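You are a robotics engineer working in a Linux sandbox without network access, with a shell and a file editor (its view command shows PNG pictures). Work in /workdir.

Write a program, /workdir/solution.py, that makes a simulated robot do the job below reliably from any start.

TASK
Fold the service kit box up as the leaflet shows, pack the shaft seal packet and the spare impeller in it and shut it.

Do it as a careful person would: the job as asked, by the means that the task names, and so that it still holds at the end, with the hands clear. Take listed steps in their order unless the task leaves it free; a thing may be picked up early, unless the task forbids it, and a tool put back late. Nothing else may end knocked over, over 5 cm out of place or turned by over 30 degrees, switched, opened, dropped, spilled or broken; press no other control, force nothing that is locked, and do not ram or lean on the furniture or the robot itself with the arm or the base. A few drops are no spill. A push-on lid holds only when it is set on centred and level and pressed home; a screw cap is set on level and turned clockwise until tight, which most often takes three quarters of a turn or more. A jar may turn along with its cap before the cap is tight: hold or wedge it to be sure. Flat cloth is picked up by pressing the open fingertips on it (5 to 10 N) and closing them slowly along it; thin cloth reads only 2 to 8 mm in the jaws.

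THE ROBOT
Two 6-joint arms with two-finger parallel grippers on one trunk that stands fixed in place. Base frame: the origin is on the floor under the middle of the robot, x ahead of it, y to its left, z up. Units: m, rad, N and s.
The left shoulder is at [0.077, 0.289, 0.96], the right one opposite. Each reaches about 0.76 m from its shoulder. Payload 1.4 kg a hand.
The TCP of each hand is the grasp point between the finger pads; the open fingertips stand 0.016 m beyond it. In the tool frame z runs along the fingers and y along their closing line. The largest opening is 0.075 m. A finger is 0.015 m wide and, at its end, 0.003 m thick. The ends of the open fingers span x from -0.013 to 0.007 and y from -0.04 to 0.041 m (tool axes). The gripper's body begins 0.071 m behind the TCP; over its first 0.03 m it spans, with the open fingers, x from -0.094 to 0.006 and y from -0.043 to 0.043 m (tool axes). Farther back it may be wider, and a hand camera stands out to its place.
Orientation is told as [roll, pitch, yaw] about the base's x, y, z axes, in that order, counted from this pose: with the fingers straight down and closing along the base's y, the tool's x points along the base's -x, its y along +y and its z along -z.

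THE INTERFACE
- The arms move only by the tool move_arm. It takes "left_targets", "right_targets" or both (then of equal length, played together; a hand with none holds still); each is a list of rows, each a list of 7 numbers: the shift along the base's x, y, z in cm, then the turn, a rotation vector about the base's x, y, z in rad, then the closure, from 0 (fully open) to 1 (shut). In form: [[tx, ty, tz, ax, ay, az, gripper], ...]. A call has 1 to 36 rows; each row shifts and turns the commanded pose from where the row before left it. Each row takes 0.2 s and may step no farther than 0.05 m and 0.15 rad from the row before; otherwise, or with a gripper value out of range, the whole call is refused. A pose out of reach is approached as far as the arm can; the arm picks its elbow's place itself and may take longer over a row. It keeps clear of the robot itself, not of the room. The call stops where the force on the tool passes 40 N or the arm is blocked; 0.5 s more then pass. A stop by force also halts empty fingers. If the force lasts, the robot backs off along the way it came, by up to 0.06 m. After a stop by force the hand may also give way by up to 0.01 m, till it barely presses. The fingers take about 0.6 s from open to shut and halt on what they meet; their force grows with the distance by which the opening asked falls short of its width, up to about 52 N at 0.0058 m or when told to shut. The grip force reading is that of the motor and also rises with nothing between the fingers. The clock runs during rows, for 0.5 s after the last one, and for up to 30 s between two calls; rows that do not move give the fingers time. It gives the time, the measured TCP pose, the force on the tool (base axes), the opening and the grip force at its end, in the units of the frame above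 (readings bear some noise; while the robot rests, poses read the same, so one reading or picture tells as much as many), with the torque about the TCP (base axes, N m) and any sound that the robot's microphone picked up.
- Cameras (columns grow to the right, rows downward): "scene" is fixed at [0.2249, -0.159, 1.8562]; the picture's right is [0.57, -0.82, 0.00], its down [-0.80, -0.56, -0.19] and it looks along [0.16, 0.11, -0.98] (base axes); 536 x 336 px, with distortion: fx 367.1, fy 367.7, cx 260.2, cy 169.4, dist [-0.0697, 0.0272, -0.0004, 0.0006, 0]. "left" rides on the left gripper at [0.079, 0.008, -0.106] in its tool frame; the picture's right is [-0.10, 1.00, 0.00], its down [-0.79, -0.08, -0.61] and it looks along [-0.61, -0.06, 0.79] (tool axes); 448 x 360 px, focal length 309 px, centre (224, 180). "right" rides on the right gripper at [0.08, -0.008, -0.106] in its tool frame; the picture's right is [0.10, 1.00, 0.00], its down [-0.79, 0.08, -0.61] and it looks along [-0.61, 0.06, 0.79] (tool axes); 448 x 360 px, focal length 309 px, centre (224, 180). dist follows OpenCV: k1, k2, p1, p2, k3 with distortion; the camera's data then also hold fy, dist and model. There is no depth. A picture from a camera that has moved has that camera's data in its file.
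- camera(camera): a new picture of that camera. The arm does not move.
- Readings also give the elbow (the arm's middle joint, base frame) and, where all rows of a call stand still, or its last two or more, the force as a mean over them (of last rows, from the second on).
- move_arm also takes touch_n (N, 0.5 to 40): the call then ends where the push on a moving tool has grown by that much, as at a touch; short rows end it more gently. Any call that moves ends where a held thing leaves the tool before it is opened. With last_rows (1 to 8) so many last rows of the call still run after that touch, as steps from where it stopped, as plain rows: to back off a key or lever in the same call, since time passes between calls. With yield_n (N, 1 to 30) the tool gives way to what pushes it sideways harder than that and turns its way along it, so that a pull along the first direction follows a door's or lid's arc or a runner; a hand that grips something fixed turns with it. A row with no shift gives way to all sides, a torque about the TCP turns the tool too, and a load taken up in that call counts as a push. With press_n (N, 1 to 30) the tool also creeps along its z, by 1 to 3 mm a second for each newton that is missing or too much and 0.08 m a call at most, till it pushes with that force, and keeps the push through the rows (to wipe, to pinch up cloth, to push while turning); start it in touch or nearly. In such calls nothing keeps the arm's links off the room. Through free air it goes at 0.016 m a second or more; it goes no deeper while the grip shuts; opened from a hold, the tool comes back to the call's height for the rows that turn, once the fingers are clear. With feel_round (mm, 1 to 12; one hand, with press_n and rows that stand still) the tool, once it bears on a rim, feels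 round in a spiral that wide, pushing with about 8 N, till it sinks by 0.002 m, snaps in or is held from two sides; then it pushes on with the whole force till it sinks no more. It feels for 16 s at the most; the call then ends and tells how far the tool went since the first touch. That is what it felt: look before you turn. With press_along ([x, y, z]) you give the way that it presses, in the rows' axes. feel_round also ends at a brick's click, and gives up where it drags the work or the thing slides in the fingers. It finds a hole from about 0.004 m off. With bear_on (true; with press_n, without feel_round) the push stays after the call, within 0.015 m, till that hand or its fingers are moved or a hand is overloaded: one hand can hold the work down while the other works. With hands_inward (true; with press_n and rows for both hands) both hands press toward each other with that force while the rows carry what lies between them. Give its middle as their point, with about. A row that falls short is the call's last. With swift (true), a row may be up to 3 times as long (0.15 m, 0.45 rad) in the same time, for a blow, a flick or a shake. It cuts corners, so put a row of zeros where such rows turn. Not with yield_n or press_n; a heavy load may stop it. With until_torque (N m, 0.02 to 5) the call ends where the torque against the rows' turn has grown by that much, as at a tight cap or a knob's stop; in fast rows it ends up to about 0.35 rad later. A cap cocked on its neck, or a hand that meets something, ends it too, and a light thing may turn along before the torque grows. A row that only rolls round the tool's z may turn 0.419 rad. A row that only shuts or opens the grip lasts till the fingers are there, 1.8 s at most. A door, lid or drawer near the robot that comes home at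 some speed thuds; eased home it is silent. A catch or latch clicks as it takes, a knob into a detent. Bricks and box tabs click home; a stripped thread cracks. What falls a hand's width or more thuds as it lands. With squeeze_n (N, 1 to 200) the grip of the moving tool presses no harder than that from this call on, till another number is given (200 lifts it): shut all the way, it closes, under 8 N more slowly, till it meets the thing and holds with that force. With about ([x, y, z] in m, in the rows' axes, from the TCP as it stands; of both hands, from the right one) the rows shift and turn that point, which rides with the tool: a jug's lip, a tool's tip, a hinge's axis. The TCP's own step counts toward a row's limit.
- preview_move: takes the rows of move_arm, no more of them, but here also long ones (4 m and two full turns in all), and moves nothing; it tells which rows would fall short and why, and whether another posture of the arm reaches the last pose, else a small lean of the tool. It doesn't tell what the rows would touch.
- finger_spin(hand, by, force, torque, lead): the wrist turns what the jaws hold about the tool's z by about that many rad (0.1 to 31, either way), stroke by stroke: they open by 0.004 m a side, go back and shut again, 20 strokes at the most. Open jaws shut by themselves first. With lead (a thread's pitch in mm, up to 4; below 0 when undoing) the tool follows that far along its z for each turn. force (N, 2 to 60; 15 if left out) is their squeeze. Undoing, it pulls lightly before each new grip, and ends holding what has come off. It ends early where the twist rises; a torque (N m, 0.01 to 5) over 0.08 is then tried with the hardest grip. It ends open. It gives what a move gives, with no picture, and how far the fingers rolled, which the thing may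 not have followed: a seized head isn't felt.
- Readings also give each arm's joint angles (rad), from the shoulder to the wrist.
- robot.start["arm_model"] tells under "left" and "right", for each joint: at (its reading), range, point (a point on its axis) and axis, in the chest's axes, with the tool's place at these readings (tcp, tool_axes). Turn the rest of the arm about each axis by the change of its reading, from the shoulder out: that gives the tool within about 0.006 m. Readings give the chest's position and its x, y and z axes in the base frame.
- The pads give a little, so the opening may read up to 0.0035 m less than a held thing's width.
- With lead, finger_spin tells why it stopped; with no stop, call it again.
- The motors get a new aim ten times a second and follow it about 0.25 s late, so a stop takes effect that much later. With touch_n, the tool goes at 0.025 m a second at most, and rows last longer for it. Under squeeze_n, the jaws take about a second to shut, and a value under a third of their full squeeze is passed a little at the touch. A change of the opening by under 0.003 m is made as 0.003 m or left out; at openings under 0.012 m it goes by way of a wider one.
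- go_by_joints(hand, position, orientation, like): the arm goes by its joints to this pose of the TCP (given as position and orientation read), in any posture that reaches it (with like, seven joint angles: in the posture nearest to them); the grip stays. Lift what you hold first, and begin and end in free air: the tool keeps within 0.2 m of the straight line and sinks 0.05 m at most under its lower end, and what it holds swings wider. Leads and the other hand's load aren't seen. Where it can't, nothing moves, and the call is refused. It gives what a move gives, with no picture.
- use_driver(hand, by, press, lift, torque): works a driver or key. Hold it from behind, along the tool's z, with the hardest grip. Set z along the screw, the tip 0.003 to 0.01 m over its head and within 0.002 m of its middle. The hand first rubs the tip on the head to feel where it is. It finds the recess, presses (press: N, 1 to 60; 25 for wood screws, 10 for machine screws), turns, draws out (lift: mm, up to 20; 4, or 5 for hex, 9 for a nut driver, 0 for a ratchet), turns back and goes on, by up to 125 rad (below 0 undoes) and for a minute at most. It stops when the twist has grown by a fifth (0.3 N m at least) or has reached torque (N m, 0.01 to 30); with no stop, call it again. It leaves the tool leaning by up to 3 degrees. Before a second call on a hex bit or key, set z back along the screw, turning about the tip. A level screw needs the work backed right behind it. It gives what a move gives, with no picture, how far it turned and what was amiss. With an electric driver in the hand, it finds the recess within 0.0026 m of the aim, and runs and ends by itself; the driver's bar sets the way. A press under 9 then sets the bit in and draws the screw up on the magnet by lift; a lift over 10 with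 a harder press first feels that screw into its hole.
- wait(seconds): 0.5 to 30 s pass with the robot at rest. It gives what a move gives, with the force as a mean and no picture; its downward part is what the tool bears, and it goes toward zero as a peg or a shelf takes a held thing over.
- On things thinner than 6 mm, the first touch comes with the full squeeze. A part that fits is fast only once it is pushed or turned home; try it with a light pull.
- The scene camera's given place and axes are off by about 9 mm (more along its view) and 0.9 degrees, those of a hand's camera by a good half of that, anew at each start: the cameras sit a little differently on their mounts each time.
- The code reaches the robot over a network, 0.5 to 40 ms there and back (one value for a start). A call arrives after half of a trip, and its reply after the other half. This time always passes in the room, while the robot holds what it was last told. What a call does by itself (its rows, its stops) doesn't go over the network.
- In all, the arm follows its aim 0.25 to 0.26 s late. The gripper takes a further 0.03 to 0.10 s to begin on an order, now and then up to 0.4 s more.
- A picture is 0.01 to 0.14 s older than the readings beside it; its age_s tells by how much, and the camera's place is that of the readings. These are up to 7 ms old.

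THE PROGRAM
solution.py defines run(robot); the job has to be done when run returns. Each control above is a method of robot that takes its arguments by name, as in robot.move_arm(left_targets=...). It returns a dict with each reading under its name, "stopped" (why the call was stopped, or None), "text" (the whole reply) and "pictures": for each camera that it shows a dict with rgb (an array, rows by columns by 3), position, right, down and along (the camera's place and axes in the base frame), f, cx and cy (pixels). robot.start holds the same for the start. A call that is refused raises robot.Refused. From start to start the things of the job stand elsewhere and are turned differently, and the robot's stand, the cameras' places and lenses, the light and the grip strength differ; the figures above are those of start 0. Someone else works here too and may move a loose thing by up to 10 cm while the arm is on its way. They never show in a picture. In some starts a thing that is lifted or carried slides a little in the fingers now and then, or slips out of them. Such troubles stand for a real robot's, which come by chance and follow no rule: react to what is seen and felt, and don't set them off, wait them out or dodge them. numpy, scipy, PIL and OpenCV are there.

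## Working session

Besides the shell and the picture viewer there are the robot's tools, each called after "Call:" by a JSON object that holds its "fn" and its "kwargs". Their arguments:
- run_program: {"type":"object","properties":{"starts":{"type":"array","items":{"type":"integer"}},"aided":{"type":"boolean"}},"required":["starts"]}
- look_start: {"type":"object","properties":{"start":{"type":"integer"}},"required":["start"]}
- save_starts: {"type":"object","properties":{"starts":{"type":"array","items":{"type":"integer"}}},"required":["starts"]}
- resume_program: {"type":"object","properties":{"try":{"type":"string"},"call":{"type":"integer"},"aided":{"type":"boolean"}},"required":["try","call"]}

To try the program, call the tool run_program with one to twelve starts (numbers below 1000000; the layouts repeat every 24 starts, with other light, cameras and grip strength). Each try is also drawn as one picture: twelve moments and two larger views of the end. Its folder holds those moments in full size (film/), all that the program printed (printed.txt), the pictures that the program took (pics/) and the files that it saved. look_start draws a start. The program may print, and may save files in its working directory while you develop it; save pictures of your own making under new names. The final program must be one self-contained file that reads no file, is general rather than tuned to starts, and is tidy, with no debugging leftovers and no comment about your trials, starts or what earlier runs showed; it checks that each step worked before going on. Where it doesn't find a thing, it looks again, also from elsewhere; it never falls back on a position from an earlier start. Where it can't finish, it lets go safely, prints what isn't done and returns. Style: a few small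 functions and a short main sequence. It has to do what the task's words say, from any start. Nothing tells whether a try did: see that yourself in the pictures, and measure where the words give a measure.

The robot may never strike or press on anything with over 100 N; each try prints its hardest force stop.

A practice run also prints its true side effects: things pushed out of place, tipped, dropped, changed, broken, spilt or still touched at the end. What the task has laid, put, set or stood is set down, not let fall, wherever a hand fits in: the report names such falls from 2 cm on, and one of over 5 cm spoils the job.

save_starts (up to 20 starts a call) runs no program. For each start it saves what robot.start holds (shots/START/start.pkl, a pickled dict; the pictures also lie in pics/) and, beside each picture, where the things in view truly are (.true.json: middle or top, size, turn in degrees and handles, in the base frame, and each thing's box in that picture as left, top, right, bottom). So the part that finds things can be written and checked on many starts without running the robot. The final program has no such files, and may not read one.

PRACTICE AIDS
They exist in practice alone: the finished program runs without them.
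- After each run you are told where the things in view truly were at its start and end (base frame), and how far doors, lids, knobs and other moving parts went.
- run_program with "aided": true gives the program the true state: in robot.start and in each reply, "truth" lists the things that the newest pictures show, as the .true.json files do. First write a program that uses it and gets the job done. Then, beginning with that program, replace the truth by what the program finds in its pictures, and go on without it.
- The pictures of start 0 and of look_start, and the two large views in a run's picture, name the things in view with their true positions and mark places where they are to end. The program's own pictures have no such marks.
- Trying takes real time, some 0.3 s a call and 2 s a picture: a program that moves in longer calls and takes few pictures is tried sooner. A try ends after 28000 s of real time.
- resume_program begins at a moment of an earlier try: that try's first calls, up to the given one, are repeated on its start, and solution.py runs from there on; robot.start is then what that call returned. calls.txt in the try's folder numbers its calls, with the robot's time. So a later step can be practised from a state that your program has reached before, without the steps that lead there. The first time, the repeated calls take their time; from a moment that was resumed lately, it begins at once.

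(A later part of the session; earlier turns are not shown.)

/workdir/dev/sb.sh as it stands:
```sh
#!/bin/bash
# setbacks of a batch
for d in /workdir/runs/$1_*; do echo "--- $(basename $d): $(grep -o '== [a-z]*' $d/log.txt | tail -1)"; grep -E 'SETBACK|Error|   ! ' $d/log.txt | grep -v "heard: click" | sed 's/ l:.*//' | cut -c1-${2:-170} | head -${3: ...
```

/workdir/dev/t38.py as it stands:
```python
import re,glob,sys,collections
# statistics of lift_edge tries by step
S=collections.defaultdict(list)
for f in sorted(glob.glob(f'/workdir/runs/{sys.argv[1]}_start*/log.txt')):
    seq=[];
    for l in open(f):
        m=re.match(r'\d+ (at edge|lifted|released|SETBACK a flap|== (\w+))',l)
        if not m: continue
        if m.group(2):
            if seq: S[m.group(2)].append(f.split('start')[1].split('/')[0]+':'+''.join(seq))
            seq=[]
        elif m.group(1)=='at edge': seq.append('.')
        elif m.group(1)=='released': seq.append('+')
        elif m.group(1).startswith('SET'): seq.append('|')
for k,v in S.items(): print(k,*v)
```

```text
truly, parts that move: service kit box back wall turns from 90 (shut) to 0 (open) degrees: -0 at the start, -3.4 to 90.5 on the way, 87.6 at the end; service kit box left side turns from 90 (shut) to 0 (open) degrees: -0 at the start, -0 to 156.1 on the way, 89.7 at the end; service kit box left back ear turns from 90 (shut) to 0 (open) degrees: 0 at the start, -62.4 to 147.3 on the way, 89.5 at the end; service kit box right side turns from 90 (shut) to 0 (open) degrees: -0 at the start, -0 to 156.2 on the way, 89.5 at the end; service kit box front wall turns from 90 (shut) to 0 (open) degrees: -0 at the start, -0 to 90.5 on the way, 89.5 at the end; service kit box right back ear turns from 90 (shut) to 0 (open) degrees: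 0 at the start, -63 to 138.8 on the way, 89.5 at the end; service kit box wall top turns from 90 (shut) to 0 (open) degrees: -0 at the start, -0.1 to 97.2 on the way, 81.3 at the end; service kit box lid turns from 90 (shut) to 0 (open) degrees: 0 at the start, -0.7 to 92.3 on the way, 92.3 at the end

start 17: the program ran to its end; ended at 1178 s after 580 calls; force stops 0; side effects: none; picture: runs/119_start17/film.png
truly, at the start (base frame, m): service kit box middle [0.378, 0.138, 0.741], turned 26.0 degrees; shaft seal packet middle [0.525, -0.039, 0.749], turned 15.0 degrees; service kit box inside top [0.377, 0.14, 0.743], turned 26.0 degrees; spare impeller middle [0.582, -0.121, 0.748], turned -133.0 degrees; service kit box left side middle [0.275, 0.089, 0.741], turned to -0.0 degrees (shut 90.0, open 0.0); service kit box left back ear middle [0.231, 0.182, 0.741], turned to 0.0 degrees (shut 90.0, open 0.0); service kit box back wall middle [0.333, 0.231, 0.741], turned to -0.0 degrees (shut 90.0, open 0.0); service kit box left front ear middle [0.32, -0.003, 0.741], turned to -0.0 degrees (shut 90.0, open 0.0); service kit box front wall middle [0.422, 0.045, 0.741], turned to -0.0 degrees (shut 90.0, open 0.0); service kit box left lid wing middle [0.197, 0.278, 0.741], turned to 0.0 degrees (shut 90.0, open 0.0); service kit box lid middle [0.291, 0.32, 0.741], turned to 0.0 degrees (shut 90.0, open 0.0); service kit box right side middle [0.48, 0.187, 0.741], turned to -0.0 degrees (shut 90.0, open 0.0); service kit box right back ear middle [0.435, 0.279, 0.741], turned to 0.0 degrees (shut 90.0, open 0.0); service kit box wall top middle [0.435, 0.018, 0.741], turned to -0.0 degrees (shut 90.0, open 0.0); service kit box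 inner wall middle [0.448, -0.008, 0.741], turned to -0.0 degrees (shut 90.0, open 0.0); service kit box right lid wing middle [0.381, 0.367, 0.741], turned to 0.0 degrees (shut 90.0, open 0.0)
truly, at the end (base frame, m): service kit box middle [0.425, 0.049, 0.741], turned 8.0 degrees; shaft seal packet middle [0.454, 0.056, 0.752], turned 7.0 degrees; service kit box inside top [0.425, 0.05, 0.743], turned 8.0 degrees; spare impeller middle [0.39, 0.047, 0.751], turned -148.0 degrees; service kit box wall top middle [0.435, -0.024, 0.795], turned to 78.9 degrees (shut 90.0, open 0.0); service kit box front wall middle [0.435, -0.027, 0.768], turned to 89.6 degrees (shut 90.0, open 0.0); service kit box inner wall middle [0.434, -0.02, 0.77], turned to 100.2 degrees (shut 90.0, open 0.0); service kit box lid flap middle [0.434, -0.016, 0.773], turned to 87.6 degrees (shut 90.0, open 0.0); service kit box left back ear middle [0.358, 0.114, 0.768], turned to 89.5 degrees (shut 90.0, open 0.0); service kit box right front ear middle [0.492, -0.016, 0.768], turned to 89.6 degrees (shut 90.0, open 0.0); service kit box left side middle [0.339, 0.037, 0.768], turned to 90.0 degrees (shut 90.0, open 0.0); service kit box left lid wing middle [0.343, 0.041, 0.775], turned to 90.3 degrees (shut 90.0, open 0.0); service kit box right back ear middle [0.472, 0.129, 0.768], turned to 89.5 degrees (shut 90.0, open 0.0); service kit box lid middle [0.424, 0.056, 0.795], turned to 92.1 degrees (shut 90.0, open 0.0); leaflet middle [0.677, 0.366, 0.873], turned -60.0 degrees
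truly, parts that move: service kit box left side turns from 90 (shut) to 0 (open) degrees: -0 at the start, -0.1 to 150.1 on the way, 90 at the end; service kit box left back ear turns from 90 (shut) to 0 (open) degrees: 0 at the start, -41.6 to 147.3 on the way, 89.5 at the end; service kit box back wall turns from 90 (shut) to 0 (open) degrees: -0 at the start, -2.3 to 90.5 on the way, 87.6 at the end; service kit box left front ear turns from 90 (shut) to 0 (open) degrees: -0 at the start, -41.7 to 148.8 on the way, 89.6 at the end; service kit box front wall turns from 90 (shut) to 0 (open) degrees: -0 at the start, -0.1 to 90.5 on the way, 89.6 at the end; service kit box left lid wing turns from 90 (shut) to 0 (open) degrees: 0 at the start, 0 to 155.3 on the way, 90.3 at the end; service kit box lid turns from 90 (shut) to 0 (open) degrees: 0 at the start, -0.5 to 92.2 on the way, 92.1 at the end; service kit box right side turns from 90 (shut) to 0 (open) degrees: -0 at the start, -0 to 154.5 on the way, 89.5 at the end

start 19: the program ran to its end; ended at 1398 s after 668 calls; force stops 0; side effects: none; picture: runs/119_start19/film.png
truly, at the start (base frame, m): service kit box middle [0.474, 0.18, 0.741], turned 24.0 degrees; shaft seal packet middle [0.583, -0.138, 0.749], turned 127.0 degrees; service kit box inside top [0.473, 0.182, 0.743], turned 24.0 degrees; spare impeller middle [0.444, -0.216, 0.748], turned 172.0 degrees; service kit box left side middle [0.37, 0.134, 0.741], turned to -0.0 degrees (shut 90.0, open 0.0); service kit box left back ear middle [0.329, 0.228, 0.741], turned to 0.0 degrees (shut 90.0, open 0.0); service kit box left front ear middle [0.412, 0.041, 0.741], turned to -0.0 degrees (shut 90.0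, open 0.0); service kit box left lid wing middle [0.298, 0.326, 0.741], turned to 0.0 degrees (shut 90.0, open 0.0); service kit box back wall middle [0.432, 0.275, 0.741], turned to -0.0 degrees (shut 90.0, open 0.0); service kit box front wall middle [0.515, 0.086, 0.741], turned to -0.0 degrees (shut 90.0, open 0.0); service kit box lid middle [0.392, 0.364, 0.741], turned to 0.0 degrees (shut 90.0, open 0.0); service kit box wall top middle [0.527, 0.058, 0.741], turned to -0.0 degrees (shut 90.0, open 0.0); service kit box inner wall middle [0.539, 0.031, 0.741], turned to -0.0 degrees (shut 90.0, open 0.0); service kit box right side middle [0.577, 0.226, 0.741], turned to -0.0 degrees (shut 90.0, open 0.0); service kit box right back ear middle [0.536, 0.32, 0.741], turned to 0.0 degrees (shut 90.0, open 0.0); service kit box lid flap middle [0.355, 0.45, 0.741], turned to 0.0 degrees (shut 90.0, open 0.0)
truly, at the end (base frame, m): service kit box middle [0.417, 0.049, 0.741], turned 7.0 degrees; shaft seal packet middle [0.443, 0.053, 0.752], turned -171.0 degrees; service kit box inside top [0.417, 0.051, 0.743], turned 7.0 degrees; spare impeller middle [0.378, 0.044, 0.751], turned 158.0 degrees; service kit box wall top middle [0.426, -0.024, 0.795], turned to 84.4 degrees (shut 90.0, open 0.0); service kit box left back ear middle [0.352, 0.115, 0.768], turned to 89.5 degrees (shut 90.0, open 0.0); service kit box front wall middle [0.426, -0.027, 0.768], turned to 89.5 degrees (shut 90.0, open 0.0); service kit box back wall middle [0.408, 0.126, 0.768], turned to 87.6 degrees (shut 90.0, open 0.0); service kit box inner wall middle [0.425, -0.02, 0.769], turned to 94.8 degrees (shut 90.0, open 0.0); service kit box lid flap middle [0.425, -0.016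, 0.773], turned to 87.6 degrees (shut 90.0, open 0.0); service kit box right back ear middle [0.466, 0.129, 0.768], turned to 89.5 degrees (shut 90.0, open 0.0); service kit box right front ear middle [0.483, -0.017, 0.768], turned to 89.6 degrees (shut 90.0, open 0.0); service kit box lid middle [0.417, 0.056, 0.795], turned to 92.1 degrees (shut 90.0, open 0.0)
truly, parts that move: service kit box left side turns from 90 (shut) to 0 (open) degrees: -0 at the start, -0 to 155.4 on the way, 89.6 at the end; service kit box left back ear turns from 90 (shut) to 0 (open) degrees: 0 at the start, -60.2 to 148.8 on the way, 89.5 at the end; service kit box left front ear turns from 90 (shut) to 0 (open) degrees: -0 at the start, -60.2 to 147.8 on the way, 89.6 at the end; service kit box left lid wing turns from 90 (shut) to 0 (open) degrees: 0 at the start, 0 to 172 on the way, 99.1 at the end; service kit box back wall turns from 90 (shut) to 0 (open) degrees: -0 at the start, -1.9 to 90.5 on the way, 87.6 at the end; service kit box front wall turns from 90 (shut) to 0 (open) degrees: -0 at the start, -0 to 90.5 on the way, 89.5 at the end; service kit box lid turns from 90 (shut) to 0 (open) degrees: 0 at the start, -0.6 to 92.2 on the way, 92.1 at the end; service kit box wall top turns from 90 (shut) to 0 (open) degrees: -0 at the start, -0.2 to 97.7 on the way, 84.4 at the end

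start 1: the program ran to its end; ended at 1181 s after 574 calls; force stops 0; side effects: none; picture: runs/119_start1/film.png
truly, at the start (base frame, m): service kit box middle [0.421, 0.17, 0.741], turned 25.0 degrees; shaft seal packet middle [0.524, -0.183, 0.749], turned -166.0 degrees; service kit box inside top [0.42, 0.171, 0.743], turned 25.0 degrees; spare impeller middle [0.451, -0.123, 0.748], turned 144.0 degrees; service kit box lid flap middle [0.294, 0.436, 0.741], turned to 0.0 degrees (shut 90.0, open 0.0); service kit box lid middle [0.335, 0.351, 0.741], turned to 0.0 degrees (shut 90.0, open 0.0); service kit box left lid wing middle [0.241, 0.31, 0.741], turned to 0.0 degrees (shut 90.0, open 0.0); service kit box right lid wing middle [0.425, 0.398, 0.741], turned to 0.0 degrees (shut 90.0, open 0.0); service kit box back wall middle [0.377, 0.263, 0.741], turned to -0.0 degrees (shut 90.0, open 0.0); service kit box left back ear middle [0.275, 0.214, 0.741], turned to 0.0 degrees (shut 90.0, open 0.0); service kit box right back ear middle [0.479, 0.311, 0.741], turned to 0.0 degrees (shut 90.0, open 0.0); leaflet middle [0.614, 0.429, 0.873], turned -37.0 degrees
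truly, at the end (base frame, m): service kit box middle [0.429, 0.045, 0.741], turned 8.0 degrees; shaft seal packet middle [0.464, 0.052, 0.752], turned -174.0 degrees; service kit box inside top [0.429, 0.046, 0.743], turned 8.0 degrees; spare impeller middle [0.394, 0.04, 0.751], turned 130.0 degrees; service kit box wall top middle [0.439, -0.028, 0.795], turned to 86.2 degrees (shut 90.0, open 0.0); service kit box left back ear middle [0.362, 0.11, 0.768], turned to 89.5 degrees (shut 90.0, open 0.0); service kit box front wall middle [0.439, -0.031, 0.768], turned to 89.5 degrees (shut 90.0, open 0.0); service kit box inner wall middle [0.438, -0.024, 0.769], turned to 93.0 degrees (shut 90.0, open 0.0); leaflet middle [0.614, 0.429, 0.873], turned -37.0 degrees; service kit box lid flap middle [0.438, -0.02, 0.772], turned to 87.4 degrees (shut 90.0, open 0.0); service kit box left side middle [0.343, 0.033, 0.768], turned to 89.7 degrees (shut 90.0, open 0.0); service kit box right front ear middle [0.496, -0.02, 0.768], turned to 89.6 degrees (shut 90.0, open 0.0); service kit box right back ear middle [0.476, 0.125, 0.768], turned to 89.5 degrees (shut 90.0, open 0.0); service kit box lid middle [0.428, 0.052, 0.794], turned to 92.4 degrees (shut 90.0, open 0.0)
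truly, parts that move: service kit box lid flap turns from 90 (shut) to 0 (open) degrees: 0 at the start, 0 to 127.6 on the way, 87.4 at the end; service kit box lid turns from 90 (shut) to 0 (open) degrees: 0 at the start, -0.6 to 92.4 on the way, 92.4 at the end; service kit box left lid wing turns from 90 (shut) to 0 (open) degrees: 0 at the start, 0 to 157.6 on the way, 91.3 at the end; service kit box right lid wing turns from 90 (shut) to 0 (open) degrees: 0 at the start, 0 to 172 on the way, 98.1 at the end; service kit box back wall turns from 90 (shut) to 0 (open) degrees: -0 at the start, -2 to 90.5 on the way, 87.6 at the end; service kit box left back ear turns from 90 (shut) to 0 (open) degrees: 0 at the start, -39.6 to 147.4 on the way, 89.5 at the end; service kit box right back ear turns from 90 (shut) to 0 (open) degrees: 0 at the start, -60.2 to 140.8 on the way, 89.5 at the end; service kit box left side turns from 90 (shut) to 0 (open) degrees: -0 at the start, -0 to 149.6 on the way, 89.7 at the end

start 2: the program ran to its end; ended at 1586 s after 819 calls; force stops 0; side effects: none; picture: runs/119_start2/film.png
truly, at the start (base frame, m): service kit box middle [0.512, 0.149, 0.741], turned 35.0 degrees; shaft seal packet middle [0.584, -0.113, 0.749], turned -133.0 degrees; service kit box inside top [0.511, 0.151, 0.743], turned 35.0 degrees; spare impeller middle [0.399, -0.137, 0.748], turned 58.0 degrees; service kit box lid flap middle [0.345, 0.392, 0.741], turned to 0.0 degrees (shut 90.0, open 0.0); service kit box right lid wing middle [0.48, 0.376, 0.741], turned to 0.0 degrees (shut 90.0, open 0.0); service kit box lid middle [0.398, 0.315, 0.741], turned to -0.0 degrees (shut 90.0, open 0.0); service kit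 box left lid wing middle [0.311, 0.26, 0.741], turned to 0.0 degrees (shut 90.0, open 0.0); service kit box back wall middle [0.453, 0.235, 0.741], turned to -0.0 degrees (shut 90.0, open 0.0); service kit box right back ear middle [0.547, 0.298, 0.741], turned to 0.0 degrees (shut 90.0, open 0.0); service kit box left back ear middle [0.36, 0.17, 0.741], turned to 0.0 degrees (shut 90.0, open 0.0)
truly, at the end (base frame, m): service kit box middle [0.428, 0.035, 0.741], turned 6.0 degrees; shaft seal packet middle [0.46, 0.04, 0.752], turned -174.0 degrees; service kit box inside top [0.428, 0.037, 0.743], turned 6.0 degrees; spare impeller middle [0.391, 0.033, 0.751], turned 45.0 degrees; service kit box wall top middle [0.436, -0.038, 0.795], turned to 82.9 degrees (shut 90.0, open 0.0); service kit box front wall middle [0.436, -0.041, 0.768], turned to 89.5 degrees (shut 90.0, open 0.0); service kit box inner wall middle [0.435, -0.034, 0.769], turned to 96.3 degrees (shut 90.0, open 0.0); service kit box lid flap middle [0.435, -0.03, 0.773], turned to 87.7 degrees (shut 90.0, open 0.0); service kit box left back ear middle [0.363, 0.102, 0.768], turned to 89.5 degrees (shut 90.0, open 0.0); service kit box back wall middle [0.419, 0.112, 0.768], turned to 87.6 degrees (shut 90.0, open 0.0); service kit box right front ear middle [0.493, -0.032, 0.768], turned to 89.6 degrees (shut 90.0, open 0.0); service kit box left side middle [0.342, 0.026, 0.768], turned to 89.8 degrees (shut 90.0, open 0.0); service kit box left lid wing middle [0.348, 0.03, 0.775], turned to 97.5 degrees (shut 90.0, open 0.0); service kit box right back ear middle [0.477, 0.114, 0.768], turned to 89.5 degrees (shut 90.0, open 0.0); service kit box lid middle [0.427, 0.042, 0.795],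 turned to 92.0 degrees (shut 90.0, open 0.0)
truly, parts that move: service kit box lid flap turns from 90 (shut) to 0 (open) degrees: 0 at the start, 0 to 133.7 on the way, 87.7 at the end; service kit box right lid wing turns from 90 (shut) to 0 (open) degrees: 0 at the start, 0 to 167.9 on the way, 97 at the end; service kit box lid turns from 90 (shut) to 0 (open) degrees: -0 at the start, -0.5 to 92.2 on the way, 92 at the end; service kit box left lid wing turns from 90 (shut) to 0 (open) degrees: 0 at the start, 0 to 170 on the way, 97.5 at the end; service kit box back wall turns from 90 (shut) to 0 (open) degrees: -0 at the start, -3.1 to 90.5 on the way, 87.6 at the end; service kit box right back ear turns from 90 (shut) to 0 (open) degrees: 0 at the start, -59.5 to 138.3 on the way, 89.5 at the end; service kit box left back ear turns from 90 (shut) to 0 (open) degrees: 0 at the start, -59.9 to 147.3 on the way, 89.5 at the end; service kit box left side turns from 90 (shut) to 0 (open) degrees: -0 at the start, -0.1 to 155.3 on the way, 89.8 at the end

start 10: the program ran to its end; ended at 1041 s after 458 calls; force stops 1, the hardest at 40 N; side effects: kit impeller on the floor; kit box is still touched; kit box inner is still touched; picture: runs/119_start10/film.png
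truly, at the start (base frame, m): service kit box middle [0.338, 0.235, 0.741], turned 23.0 degrees; shaft seal packet middle [0.645, 0.043, 0.749], turned 147.0 degrees; service kit box inside top [0.338, 0.237, 0.743], turned 23.0 degrees; spare impeller middle [0.451, -0.03, 0.748], turned 95.0 degrees; service kit box back wall middle [0.298, 0.33, 0.741], turned to -0.0 degrees (shut 90.0, open 0.0); service kit box right side middle [0.443, 0.279, 0.741], turned to -0.0 degrees (shut 90.0, open 0.0); service kit box right back ear middle [0.403, 0.373, 0.741], turned to 0.0 degrees (shut 90.0, open 0.0); service kit box front wall middle [0.379, 0.14, 0.741], turned to -0.0 degrees (shut 90.0, open 0.0); service kit box left side middle [0.234, 0.191, 0.741], turned to -0.0 degrees (shut 90.0, open 0.0); service kit box right front ear middle [0.482, 0.184, 0.741], turned to -0.0 degrees (shut 90.0, open 0.0); service kit box left back ear middle [0.195, 0.286, 0.741], turned to 0.0 degrees (shut 90.0, open 0.0); service kit box wall top middle [0.39, 0.112, 0.741], turned to -0.0 degrees (shut 90.0, open 0.0); service kit box lid middle [0.26, 0.421, 0.741], turned to 0.0 degrees (shut 90.0, open 0.0); service kit box right lid wing middle [0.353, 0.463, 0.741], turned to 0.0 degrees (shut 90.0, open 0.0); service kit box inner wall middle [0.402, 0.085, 0.741], turned to -0.0 degrees (shut 90.0, open 0.0); service kit box left front ear middle [0.274, 0.097, 0.741], turned to -0.0 degrees (shut 90.0, open 0.0)
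truly, at the end (base frame, m): service kit box middle [0.427, 0.052, 0.741], turned 27.0 degrees; shaft seal packet middle [0.584, -0.152, 0.749], turned -158.0 degrees; service kit box inside top [0.426, 0.054, 0.743], turned 27.0 degrees; service kit box inner wall middle [0.478, -0.051, 0.815], turned to 1.4 degrees (shut 90.0, open 0.0); service kit box back wall middle [0.38, 0.145, 0.742], turned to 0.5 degrees (shut 90.0, open 0.0); service kit box wall top middle [0.476, -0.047, 0.786], turned to 30.9 degrees (shut 90.0, open 0.0); service kit box left front ear middle [0.407, -0.04, 0.77], turned to 87.9 degrees (shut 90.0, open 0.0); service kit box front wall middle [0.468, -0.032, 0.762], turned to 50.1 degrees (shut 90.0, open 0.0); service kit box right front ear middle [0.512, 0.012, 0.769], turned to 87.7 degrees (shut 90.0, open 0.0); service kit box left back ear middle [0.296, 0.101, 0.768], turned to -12.9 degrees (shut 90.0, open 0.0); service kit box left side middle [0.348, 0.013, 0.768], turned to 86.9 degrees (shut 90.0, open 0.0); service kit box right back ear middle [0.471, 0.186, 0.767], turned to -24.5 degrees (shut 90.0, open 0.0); service kit box right side middle [0.505, 0.091, 0.768], turned to 87.7 degrees (shut 90.0, open 0.0); service kit box lid middle [0.337, 0.232, 0.742], turned to -0.6 degrees (shut 90.0, open 0.0); service kit box left lid wing middle [0.244, 0.189, 0.742], turned to 0.2 degrees (shut 90.0, open 0.0); leaflet middle [0.549, 0.477, 0.873], turned -54.0 degrees
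truly, parts that move: service kit box back wall turns from 90 (shut) to 0 (open) degrees: -0 at the start, -2.6 to 0.5 on the way, 0.5 at the end; service kit box right side turns from 90 (shut) to 0 (open) degrees: -0 at the start, -0 to 153.6 on the way, 87.7 at the end; service kit box right back ear turns from 90 (shut) to 0 (open) degrees: 0 at the start, -53.8 to 0.1 on the way, -24.5 at the end; service kit box front wall turns from 90 (shut) to 0 (open) degrees: -0 at the start, -0.1 to 53.3 on the way, 50.1 at the end; service kit box left side turns from 90 (shut) to 0 (open) degrees: -0 at the start, -0 to 147.7 on the way, 86.9 at the end; service kit box right front ear turns from 90 (shut) to 0 (open) degrees: -0 at the start, -53.9 to 147.7 on the way, 87.7 at the end; service kit box left back ear turns from 90 (shut) to 0 (open) degrees: 0 at the start, -30.2 to 0.1 on the way, -12.9 at the end; service kit box wall top turns from 90 (shut) to 0 (open) degrees: -0 at the start, -0.1 to 60 on the way, 30.9 at the end

start 13: the program ran to its end; ended at 1304 s after 613 calls; force stops 0; side effects: none; picture: runs/119_start13/film.png
truly, at the start (base frame, m): service kit box middle [0.437, 0.047, 0.741], turned 68.0 degrees; shaft seal packet middle [0.704, -0.027, 0.749], turned 18.0 degrees; service kit box inside top [0.435, 0.048, 0.743], turned 68.0 degrees; spare impeller middle [0.544, -0.149, 0.748], turned -125.0 degrees; service kit box left side middle [0.394, -0.057, 0.741], turned to -0.0 degrees (shut 90.0, open 0.0); leaflet middle [0.483, 0.451, 0.873], turned -26.0 degrees; service kit box left front ear middle [0.489, -0.096, 0.741], turned to -0.0 degrees (shut 90.0, open 0.0); service kit box left back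 ear middle [0.299, -0.018, 0.741], turned to 0.0 degrees (shut 90.0, open 0.0); service kit box left lid wing middle [0.209, 0.031, 0.741], turned to 0.0 degrees (shut 90.0, open 0.0); service kit box right lid wing middle [0.287, 0.22, 0.741], turned to 0.0 degrees (shut 90.0, open 0.0); service kit box front wall middle [0.532, 0.008, 0.741], turned to -0.0 degrees (shut 90.0, open 0.0); service kit box back wall middle [0.341, 0.087, 0.741], turned to -0.0 degrees (shut 90.0, open 0.0); service kit box wall top middle [0.56, -0.003, 0.741], turned to -0.0 degrees (shut 90.0, open 0.0); service kit box inner wall middle [0.587, -0.015, 0.741], turned to -0.0 degrees (shut 90.0, open 0.0); service kit box right back ear middle [0.385, 0.191, 0.741], turned to 0.0 degrees (shut 90.0, open 0.0); service kit box lid middle [0.251, 0.124, 0.741], turned to 0.0 degrees (shut 90.0, open 0.0)
truly, at the end (base frame, m): service kit box middle [0.427, -0.002, 0.741], turned 2.0 degrees; shaft seal packet middle [0.464, 0.004, 0.752], turned 3.0 degrees; service kit box inside top [0.427, 0.0, 0.743], turned 2.0 degrees; spare impeller middle [0.387, 0.003, 0.751], turned -141.0 degrees; leaflet middle [0.483, 0.451, 0.873], turned -26.0 degrees; service kit box wall top middle [0.43, -0.075, 0.795], turned to 87.3 degrees (shut 90.0, open 0.0); service kit box front wall middle [0.43, -0.078, 0.768], turned to 89.5 degrees (shut 90.0, open 0.0); service kit box inner wall middle [0.429, -0.071, 0.769], turned to 91.9 degrees (shut 90.0, open 0.0); service kit box lid flap middle [0.429, -0.067, 0.773], turned to 87.4 degrees (shut 90.0, open 0.0); service kit box left side middle [0.341, -0.004, 0.768], turned to 89.9 degrees (shut 90.0, open 0.0); service kit box lid middle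 [0.427, 0.005, 0.795], turned to 92.3 degrees (shut 90.0, open 0.0); service kit box left back ear middle [0.368, 0.07, 0.768], turned to 89.5 degrees (shut 90.0, open 0.0); service kit box right lid wing middle [0.509, 0.005, 0.774], turned to 91.9 degrees (shut 90.0, open 0.0); service kit box right side middle [0.514, 0.001, 0.768], turned to 90.4 degrees (shut 90.0, open 0.0)
truly, parts that move: service kit box left side turns from 90 (shut) to 0 (open) degrees: -0 at the start, -0.1 to 154.2 on the way, 89.9 at the end; service kit box left front ear turns from 90 (shut) to 0 (open) degrees: -0 at the start, -56.5 to 147.6 on the way, 89.6 at the end; service kit box left back ear turns from 90 (shut) to 0 (open) degrees: 0 at the start, -56.5 to 148.6 on the way, 89.5 at the end; service kit box left lid wing turns from 90 (shut) to 0 (open) degrees: 0 at the start, 0 to 162.5 on the way, 93.7 at the end; service kit box right lid wing turns from 90 (shut) to 0 (open) degrees: 0 at the start, 0 to 157.8 on the way, 91.9 at the end; service kit box front wall turns from 90 (shut) to 0 (open) degrees: -0 at the start, -0 to 90.4 on the way, 89.5 at the end; service kit box back wall turns from 90 (shut) to 0 (open) degrees: -0 at the start, -1.6 to 90.5 on the way, 87.6 at the end; service kit box wall top turns from 90 (shut) to 0 (open) degrees: -0 at the start, -0 to 97.6 on the way, 87.3 at the end

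start 18: the program ran to its end; ended at 1582 s after 731 calls; force stops 0; side effects: kit impeller was dropped, not set down; spare impeller was let fall 7 cm into its place; picture: runs/119_start18/film.png
truly, at the start (base frame, m): service kit box middle [0.305, 0.233, 0.741], turned 27.0 degrees; shaft seal packet middle [0.545, 0.174, 0.749], turned -173.0 degrees; service kit box inside top [0.304, 0.234, 0.743], turned 27.0 degrees; spare impeller middle [0.567, -0.144, 0.748], turned 110.0 degrees; service kit box right side middle [0.405, 0.285, 0.741], turned to -0.0 degrees (shut 90.0, open 0.0); service kit box right back ear middle [0.358, 0.376, 0.741], turned to 0.0 degrees (shut 90.0, open 0.0); service kit box back wall middle [0.257, 0.324, 0.741], turned to -0.0 degrees (shut 90.0, open 0.0); service kit box right front ear middle [0.452, 0.194, 0.741], turned to -0.0 degrees (shut 90.0, open 0.0); service kit box front wall middle [0.352, 0.141, 0.741], turned to -0.0 degrees (shut 90.0, open 0.0); service kit box right lid wing middle [0.301, 0.461, 0.741], turned to 0.0 degrees (shut 90.0, open 0.0); service kit box lid middle [0.212, 0.411, 0.741], turned to 0.0 degrees (shut 90.0, open 0.0); leaflet middle [0.445, 0.536, 0.873], turned -51.0 degrees; service kit box wall top middle [0.366, 0.114, 0.741], turned to -0.0 degrees (shut 90.0, open 0.0); service kit box left side middle [0.204, 0.18, 0.741], turned to -0.0 degrees (shut 90.0, open 0.0); service kit box left back ear middle [0.157, 0.272, 0.741], turned to 0.0 degrees (shut 90.0, open 0.0); service kit box inner wall middle [0.38, 0.088, 0.741], turned to -0.0 degrees (shut 90.0, open 0.0)
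truly, at the end (base frame, m): service kit box middle [0.435, -0.021, 0.741], turned 1.0 degrees; shaft seal packet middle [0.463, -0.018, 0.752], turned 178.0 degrees; service kit box inside top [0.435, -0.019, 0.743], turned 1.0 degrees; spare impeller middle [0.564, -0.097, 0.748], turned 119.0 degrees; leaflet middle [0.445, 0.536, 0.873], turned -51.0 degrees; service kit box lid flap middle [0.432, 0.192, 0.891], turned to 75.2 degrees (shut 90.0, open 0.0); service kit box wall top middle [0.436, -0.094, 0.795], turned to 83.3 degrees (shut 90.0, open 0.0); service kit box left lid wing middle [0.354, 0.137, 0.841], turned to 97.6 degrees (shut 90.0, open 0.0); service kit box front wall middle [0.436, -0.098, 0.768], turned to 89.5 degrees (shut 90.0, open 0.0); service kit box inner wall middle [0.435, -0.091, 0.769], turned to 95.9 degrees (shut 90.0, open 0.0); service kit box lid middle [0.433, 0.149, 0.824], turned to 0.3 degrees (shut 90.0, open 0.0); service kit box left side middle [0.348, -0.022, 0.768], turned to 90.1 degrees (shut 90.0, open 0.0); service kit box right lid wing middle [0.513, 0.139, 0.841], turned to 96.1 degrees (shut 90.0, open 0.0); service kit box right side middle [0.522, -0.02, 0.768], turned to 89.0 degrees (shut 90.0, open 0.0); service kit box left back ear middle [0.377, 0.053, 0.768], turned to 88.2 degrees (shut 90.0, open 0.0); service kit box back wall middle [0.434, 0.076, 0.759], turned to 41.4 degrees (shut 90.0, open 0.0)
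truly, parts that move: service kit box right side turns from 90 (shut) to 0 (open) degrees: -0 at the start, -0 to 157.4 on the way, 89 at the end; service kit box right back ear turns from 90 (shut) to 0 (open) degrees: 0 at the start, -66.3 to 146.5 on the way, 87.2 at the end; service kit box back wall turns from 90 (shut) to 0 (open) degrees: -0 at the start, -3.7 to 87.8 on the way, 41.4 at the end; service kit box right front ear turns from 90 (shut) to 0 (open) degrees: -0 at the start, -66.4 to 147.1 on the way, 89.6 at the end; service kit box front wall turns from 90 (shut) to 0 (open) degrees: -0 at the start, -0 to 90.5 on the way, 89.5 at the end; service kit box right lid wing turns from 90 (shut) to 0 (open) degrees: 0 at the start, 0 to 166.4 on the way, 96.1 at the end; service kit box lid turns from 90 (shut) to 0 (open) degrees: 0 at the start, -0.7 to 11.6 on the way, 0.3 at the end; service kit box wall top turns from 90 (shut) to 0 (open) degrees: -0 at the start, -0.2 to 83.3 on the way, 83.3 at the end

start 4: the program ran to its end; ended at 1347 s after 619 calls; force stops 0; side effects: none; picture: runs/119_start4/film.png
truly, at the start (base frame, m): service kit box middle [0.439, 0.086, 0.741], turned 70.0 degrees; shaft seal packet middle [0.528, -0.173, 0.749], turned 122.0 degrees; service kit box inside top [0.437, 0.086, 0.743], turned 70.0 degrees; spare impeller middle [0.729, -0.173, 0.748], turned -75.0 degrees; service kit box back wall middle [0.342, 0.121, 0.741], turned to -0.0 degrees (shut 90.0, open 0.0); service kit box right back ear middle [0.381, 0.227, 0.741], turned to 0.0 degrees (shut 90.0, open 0.0); service kit box right lid wing middle [0.281, 0.252, 0.741], turned to 0.0 degrees (shut 90.0, open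 0.0); service kit box lid middle [0.25, 0.154, 0.741], turned to -0.0 degrees (shut 90.0, open 0.0); service kit box right side middle [0.477, 0.192, 0.741], turned to -0.0 degrees (shut 90.0, open 0.0); service kit box left back ear middle [0.304, 0.014, 0.741], turned to 0.0 degrees (shut 90.0, open 0.0); service kit box left lid wing middle [0.212, 0.059, 0.741], turned to 0.0 degrees (shut 90.0, open 0.0); service kit box lid flap middle [0.162, 0.186, 0.741], turned to -0.0 degrees (shut 90.0, open 0.0); service kit box left side middle [0.4, -0.021, 0.741], turned to -0.0 degrees (shut 90.0, open 0.0); service kit box front wall middle [0.536, 0.05, 0.741], turned to -0.0 degrees (shut 90.0, open 0.0); service kit box right front ear middle [0.574, 0.157, 0.741], turned to -0.0 degrees (shut 90.0, open 0.0); service kit box wall top middle [0.564, 0.04, 0.741], turned to -0.0 degrees (shut 90.0, open 0.0)
truly, at the end (base frame, m): service kit box middle [0.415, 0.022, 0.741], turned 3.0 degrees; shaft seal packet middle [0.446, 0.027, 0.752], turned -180.0 degrees; service kit box inside top [0.415, 0.023, 0.743], turned 3.0 degrees; spare impeller middle [0.376, 0.023, 0.751], turned -108.0 degrees; service kit box wall top middle [0.418, -0.052, 0.795], turned to 88.7 degrees (shut 90.0, open 0.0); service kit box front wall middle [0.419, -0.055, 0.768], turned to 89.5 degrees (shut 90.0, open 0.0); service kit box inner wall middle [0.418, -0.048, 0.769], turned to 90.6 degrees (shut 90.0, open 0.0); service kit box lid flap middle [0.418, -0.043, 0.773], turned to 87.5 degrees (shut 90.0, open 0.0); service kit box right front ear middle [0.476, -0.049, 0.768], turned to 89.6 degrees (shut 90.0, open 0.0); service kit box left side middle [0.328, 0.018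, 0.768], turned to 89.5 degrees (shut 90.0, open 0.0); service kit box left back ear middle [0.354, 0.092, 0.768], turned to 89.5 degrees (shut 90.0, open 0.0); service kit box lid middle [0.415, 0.029, 0.795], turned to 92.2 degrees (shut 90.0, open 0.0); service kit box back wall middle [0.411, 0.099, 0.768], turned to 87.6 degrees (shut 90.0, open 0.0); leaflet middle [0.651, 0.378, 0.873], turned -28.0 degrees; service kit box right back ear middle [0.469, 0.098, 0.768], turned to 89.5 degrees (shut 90.0, open 0.0); service kit box right lid wing middle [0.494, 0.029, 0.775], turned to 96.4 degrees (shut 90.0, open 0.0)
truly, parts that move: service kit box back wall turns from 90 (shut) to 0 (open) degrees: -0 at the start, -2.4 to 90.5 on the way, 87.6 at the end; service kit box right back ear turns from 90 (shut) to 0 (open) degrees: 0 at the start, -71.9 to 139.9 on the way, 89.5 at the end; service kit box right lid wing turns from 90 (shut) to 0 (open) degrees: 0 at the start, 0 to 167.7 on the way, 96.4 at the end; service kit box lid turns from 90 (shut) to 0 (open) degrees: -0 at the start, -0.5 to 92.2 on the way, 92.2 at the end; service kit box right side turns from 90 (shut) to 0 (open) degrees: -0 at the start, -0 to 159 on the way, 89.5 at the end; service kit box left back ear turns from 90 (shut) to 0 (open) degrees: 0 at the start, -70.7 to 147.1 on the way, 89.5 at the end; service kit box left lid wing turns from 90 (shut) to 0 (open) degrees: 0 at the start, 0 to 162.9 on the way, 94.2 at the end; service kit box lid flap turns from 90 (shut) to 0 (open) degrees: -0 at the start, -0 to 126 on the way, 87.5 at the end

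start 0: the program ran to its end; ended at 1425 s after 702 calls; force stops 0; side effects: none; picture: runs/119_start0/film.png
truly, at the start (base frame, m): service kit box middle [0.338, 0.105, 0.741], turned 45.0 degrees; shaft seal packet middle [0.613, -0.237, 0.749], turned -173.0 degrees; service kit box inside top [0.337, 0.106, 0.743], turned 45.0 degrees; spare impeller middle [0.562, -0.062, 0.748], turned 34.0 degrees; service kit box back wall middle [0.265, 0.177, 0.741], turned to -0.0 degrees (shut 90.0, open 0.0); service kit box left side middle [0.259, 0.024, 0.741], turned to -0.0 degrees (shut 90.0, open 0.0); service kit box front wall middle [0.412, 0.032, 0.741], turned to -0.0 degrees (shut 90.0, open 0.0); service kit box right side middle [0.418, 0.185, 0.741], turned to -0.0 degrees (shut 90.0, open 0.0); service kit box left back ear middle [0.186, 0.096, 0.741], turned to 0.0 degrees (shut 90.0, open 0.0); service kit box right back ear middle [0.344, 0.257, 0.741], turned to 0.0 degrees (shut 90.0, open 0.0); service kit box wall top middle [0.433, 0.011, 0.741], turned to -0.0 degrees (shut 90.0, open 0.0); service kit box left front ear middle [0.332, -0.048, 0.741], turned to -0.0 degrees (shut 90.0, open 0.0); service kit box right front ear middle [0.491, 0.113, 0.741], turned to -0.0 degrees (shut 90.0, open 0.0); service kit box inner wall middle [0.454, -0.009, 0.741], turned to -0.0 degrees (shut 90.0, open 0.0); service kit box lid middle [0.195, 0.246, 0.741], turned to 0.0 degrees (shut 90.0, open 0.0); service kit box left lid wing middle [0.121, 0.175, 0.741], turned to 0.0 degrees (shut 90.0, open 0.0)
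truly, at the end (base frame, m): service kit box middle [0.4, 0.026, 0.741], turned 2.0 degrees; shaft seal packet middle [0.435, 0.031, 0.752], turned -180.0 degrees; service kit box inside top [0.4, 0.028, 0.743], turned 2.0 degrees; spare impeller middle [0.364, 0.028, 0.751], turned 18.0 degrees; service kit box wall top middle [0.403, -0.047, 0.795], turned to 88.1 degrees (shut 90.0, open 0.0); service kit box front wall middle [0.403, -0.051, 0.768], turned to 89.5 degrees (shut 90.0, open 0.0); service kit box inner wall middle [0.403, -0.044, 0.769], turned to 91.1 degrees (shut 90.0, open 0.0); service kit box lid flap middle [0.402, -0.039, 0.773], turned to 87.7 degrees (shut 90.0, open 0.0); service kit box left back ear middle [0.34, 0.098, 0.768], turned to 89.5 degrees (shut 90.0, open 0.0); service kit box right front ear middle [0.46, -0.045, 0.768], turned to 89.6 degrees (shut 90.0, open 0.0); leaflet middle [0.608, 0.331, 0.873], turned -62.0 degrees; service kit box left side middle [0.314, 0.023, 0.768], turned to 89.9 degrees (shut 90.0, open 0.0); service kit box lid middle [0.4, 0.033, 0.795], turned to 92.0 degrees (shut 90.0, open 0.0); service kit box right back ear middle [0.455, 0.102, 0.768], turned to 89.5 degrees (shut 90.0, open 0.0); service kit box right lid wing middle [0.479, 0.033, 0.775], turned to 99.4 degrees (shut 90.0, open 0.0); service kit box right side middle [0.487, 0.029, 0.768], turned to 89.5 degrees (shut 90.0, open 0.0)
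truly, parts that move: service kit box back wall turns from 90 (shut) to 0 (open) degrees: -0 at the start, -2.2 to 90.5 on the way, 87.6 at the end; service kit box left side turns from 90 (shut) to 0 (open) degrees: -0 at the start, -0 to 158.3 on the way, 89.9 at the end; service kit box front wall turns from 90 (shut) to 0 (open) degrees: -0 at the start, -0 to 90.5 on the way, 89.5 at the end; service kit box right side turns from 90 (shut) to 0 (open) degrees: -0 at the start, -0 to 149.3 on the way, 89.5 at the end; service kit box left back ear turns from 90 (shut) to 0 (open) degrees: 0 at the start, -69.7 to 148.6 on the way, 89.5 at the end; service kit box right back ear turns from 90 (shut) to 0 (open) degrees: 0 at the start, -37.8 to 144 on the way, 89.5 at the end; service kit box wall top turns from 90 (shut) to 0 (open) degrees: -0 at the start, -0.2 to 98.5 on the way, 88.1 at the end; service kit box left front ear turns from 90 (shut) to 0 (open) degrees: -0 at the start, -67.3 to 147.9 on the way, 89.6 at the end
```

```bash
cd /workdir; dev/sb.sh 119 190 14; python dev/t38.py 119
```

```text
--- 119_start0: == shut
227 SETBACK a flap could not be lifted
   ! 266 ['stopped in row 12 (right hand): the held thing left the tool; the commanded pose is now the measured one']
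   ! 372 ['stopped in row 11 (right hand): the arm was blocked (hand on something outside); the commanded pose is now the measured one']
372 SETBACK a move was cut short: stopped in row 11 (right hand): the arm was blocked (hand on something outside); the commanded pose is now the measured one
397 SETBACK a flap could not be lifted
455 SETBACK the wing- does not stay folded
511 SETBACK the wing- does not stay folded
--- 119_start1: == shut
239 SETBACK a flap could not be lifted
--- 119_start10: == 
   ! 110 ['stopped in row 13 (right hand): the force on the tool passed its limit at 40 N (the readings are from after the stop); the commanded pose is now the measured one']
110 SETBACK a move was cut short: stopped in row 13 (right hand): the force on the tool passed its limit at 40 N (the readings are from after the stop); the commanded pose is now the measure
   ! 269 ['heard: thud, thud']
354 SETBACK a flap could not be lifted
380 SETBACK a flap could not be lifted
406 SETBACK a flap could not be lifted
432 SETBACK a flap could not be lifted
458 SETBACK a flap could not be lifted
--- 119_start12: == shut
118 SETBACK a flap could not be lifted
239 SETBACK a flap could not be lifted
262 SETBACK a flap could not be lifted
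--- 119_start13: == shut
217 SETBACK a flap could not be lifted
243 SETBACK a flap could not be lifted
   ! 283 ['stopped in row 2 (right hand): the held thing left the tool; the commanded pose is now the measured one']
   ! 325 ["right hand out of reach, approached as far as the arm can: row 5 (row 5: the arm would meet the robot's body; short by 0.003 m and 0.0 rad)"]
356 SETBACK a flap could not be lifted
--- 119_start16: == shut
235 SETBACK a flap could not be lifted
249 SETBACK the box is not where it was
   ! 250 ['stopped in row 1 (right hand): the force on the tool passed its limit at 40 N (the readings are from after the stop); the commanded pose is now the measured one']
   ! 253 ['stopped in row 3 (right hand): the force on the tool passed its limit at 40 N (the readings are from after the stop); the commanded pose is now the measured one']
268 SETBACK the box's outline is not to be seen
--- 119_start17: == shut
252 SETBACK a flap could not be lifted
--- 119_start18: == 
272 SETBACK a flap could not be lifted
295 SETBACK a flap could not be lifted
   ! 340 ['stopped in row 5 (right hand): the held thing left the tool; the commanded pose is now the measured one']
   ! 443 ['stopped in row 3 (right hand): the arm was blocked (hand on something outside); the commanded pose is now the measured one']
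443 SETBACK a move was cut short: stopped in row 3 (right hand): the arm was blocked (hand on something outside); the commanded pose is now the measured one
   ! 466 ['right hand out of reach, approached as far as the arm can: row 20 (row 20: the arm would meet the other arm; short by 0.003 m and 0.017 rad)']
466 SETBACK a move fell short
603 SETBACK the packet could not be set down
   ! 633 ['stopped in row 13 (right hand): the held thing left the tool; the commanded pose is now the measured one']
633 SETBACK a move was cut short: stopped in row 13 (right hand): the held thing left the tool; the commanded pose is now the measured one
659 SETBACK the impeller could not be closed in on
683 SETBACK the impeller could not be closed in on
707 SETBACK the impeller could not be closed in on
731 SETBACK the impeller could not be closed in on
--- 119_start19: == shut
248 SETBACK a flap could not be lifted
   ! 411 ['right hand out of reach, approached as far as the arm can: row 9 (row 9: the arm would meet the other arm; short by 0.003 m and 0.0 rad)']
411 SETBACK a move fell short
   ! 425 ['right hand out of reach, approached as far as the arm can: row 10 (row 10: the arm would meet the other arm; short by 0.003 m and 0.0 rad)', 'stopped in row 11 (right hand): the a
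425 SETBACK a move was cut short: stopped in row 11 (right hand): the arm was blocked (hand on something outside); the commanded pose is now the measured one
   ! 440 ['right hand out of reach, approached as far as the arm can: row 9 (row 9: the arm would meet the other arm; short by 0.003 m and 0.0 rad)']
440 SETBACK a move fell short
   ! 454 ['right hand out of reach, approached as far as the arm can: row 9 (row 9: the arm would meet the other arm; short by 0.003 m and 0.0 rad)']
454 SETBACK a move fell short
--- 119_start2: == shut
201 SETBACK a flap could not be lifted
   ! 624 ['right hand out of reach, approached as far as the arm can: row 1 (row 1: the arm would meet the other arm; short by 0.007 m and 0.017 rad)']
--- 119_start4: == shut
215 SETBACK a flap could not be lifted
   ! 254 ['stopped in row 13 (right hand): the held thing left the tool; the commanded pose is now the measured one']
327 SETBACK a flap could not be lifted
540 SETBACK the impeller is not in the box
--- 119_start5: == shut
240 SETBACK a flap could not be lifted
sm 0:.+ 1:.+ 10:..+ 12:.+ 13:.+ 16:.+ 17:.+ 18:.+ 19:.+ 2:.+ 4:.+ 5:.+
sp 0:.+ 1:.+ 10:.+ 12:......|+ 13:.+ 16:.+ 17:.+ 18:......+ 19:.+ 2:......|+ 4:.+ 5:.+
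front 0:......| 1:......| 12:......|......| 13:......|......| 16:......| 17:......| 18:......|......| 19:......| 2:.+ 4:......| 5:......|
flap 0:.+ 1:..+ 12:.+ 13:......|+ 16:.+ 17:.+ 18:.+ 19:.+ 2:.+ 4:......|..+ 5:.+
wm 0:.........|+++ 1:...+ 12:.+ 13:..+ 16:.+ 17:.+ 18:.......+ 19:......+ 2:.+ 4:...+ 5:.+
wp 0:.+ 1:.+ 12:.+ 13:.+ 16:.+ 17:.+ 18:.+ 19:.+ 2:.+ 4:.+ 5:.+
```

```bash
cd /workdir; for s in 5 12 13; do grep -E 'lifted|SETB' runs/119_start$s/log.txt | awk '{k=$1; a[NR]=$0} END{for(i=1;i<=NR;i++) print a[i]}' | sed 's/ w7[0-9.]* g[0-9]*//' | cut -c1-110 | head -17; echo; done
```

```text
92 lifted 51 11 r:-130,-1,23 P9,1,1 s-=26
93 lifted 51 7 r:-128,-1,27 P10,0,-0 s-=30
94 lifted 52 5 r:-127,-1,29 P10,0,-1 s-=33
130 lifted 52 6 l:127,-1,28 P-10,-0,-0 s+=31
131 lifted 52 3 l:125,-1,30 P-10,-0,-1 s+=34
132 lifted 52 3 l:125,-1,31 P-9,-0,-1
230 lifted 88 -9 r:-1,-138,63 P-1,4,0 fr=12 tp=53 in=14
232 lifted 74 -9 r:-1,-123,54 P-1,3,3 fr=34 tp=41 in=6
234 lifted 69 -13 r:-7,-122,54 P-0,2,2 fr=40 tp=32 in=3
236 lifted 65 -13 r:-6,-119,52 P-0,1,2 fr=42 tp=32 in=3
238 lifted 68 -14 r:-6,-116,54 P-0,2,2 fr=46 tp=29
240 lifted 65 -11 r:-7,-111,50 P-0,2,4 fr=50 tp=28
240 SETBACK a flap could not be lifted l:-22,53,2 P-0,-0,-18
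337 lifted 43 -2 l:2,301,29 P-0,-9,-2 box[408  45 742] 24 t0 fl=39
338 lifted 43 -2 l:2,301,29 P-0,-9,-2
339 lifted 43 -2 l:2,301,29 P-0,-9,-2
379 lifted 43 10 r:-120,191,20 P8,-1,2 w-=24

66 lifted 52 7 r:-129,-1,27 P9,0,-1 s-=31
67 lifted 52 5 r:-128,-1,29 P10,0,-1 s-=33
68 lifted 52 4 r:-128,-1,30 P10,0,-1
105 lifted 52 7 l:127,-2,27 P-10,0,3 s+=30
106 lifted 52 3 l:125,-2,30 P-10,0,1 s+=35
107 lifted 28 -20 l:92,-3,33 P-4,1,-1 s+=12
109 lifted 44 -5 l:113,0,32 P-8,1,-2 s+=55
110 lifted 36 -16 l:99,0,35 P-5,0,-4 s+=72
112 lifted 14 -4 l:87,1,12 P-4,1,6 s+=74
114 lifted 9 -6 l:88,4,10 P-4,1,6 s+=74
116 lifted 13 -3 l:88,1,10 P-4,1,6 s+=73
118 lifted 9 -1 l:86,1,7 P-5,1,7 s+=75
118 SETBACK a flap could not be lifted l:86,1,7 P10,2,13
229 lifted 90 -10 r:-14,-138,65 P0,4,-2 fr=13 tp=52 in=13
231 lifted 76 -13 r:-14,-129,59 P-0,2,0 fr=25 tp=47 in=9
233 lifted 71 -12 r:-20,-122,55 P0,2,0 fr=38 tp=35 in=4
235 lifted 69 -13 r:-19,-117,54 P-0,2,2 fr=44 tp=32 in=3

66 lifted 51 11 r:-131,0,24 P9,0,0 s-=26
67 lifted 51 8 r:-130,0,27 P10,0,0 s-=29
68 lifted 52 3 r:-127,0,31 P10,0,0 s-=35
104 lifted 51 12 l:130,-1,23 P-10,-1,3 s+=25
105 lifted 52 5 l:127,-1,29 P-10,-1,2 s+=32
106 lifted 52 5 l:126,-1,30 P-10,-1,2
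207 lifted 66 -20 r:-4,-111,58 P-0,-0,2 tp=6 in=-2
209 lifted 82 -13 r:1,-128,62 P-0,3,-3 fr=9 tp=67 in=13
211 lifted 71 -10 r:-1,-121,53 P-0,2,1 fr=32 tp=50 in=5
213 lifted 66 -8 r:-2,-118,49 P-0,2,3 fr=39 bk=1 tp=41 in=2
215 lifted 67 -10 r:-4,-115,51 P-0,2,2 fr=44 tp=37 ld=-0
217 lifted 65 -11 r:-4,-114,50 P-0,2,2 fr=46 tp=36
217 SETBACK a flap could not be lifted l:-0,58,4 P-0,-0,-20
233 lifted 68 -10 r:8,-116,51 P-0,1,2 fr=44 tp=37
235 lifted 66 -11 r:10,-117,51 P0,2,1 fr=43 tp=38 s+=88
237 lifted 66 -11 r:8,-116,50 P-1,1,3 fr=44 tp=36
239 lifted 65 -9 r:7,-112,49 P-0,2,2 fr=49 tp=34 s+=86
```

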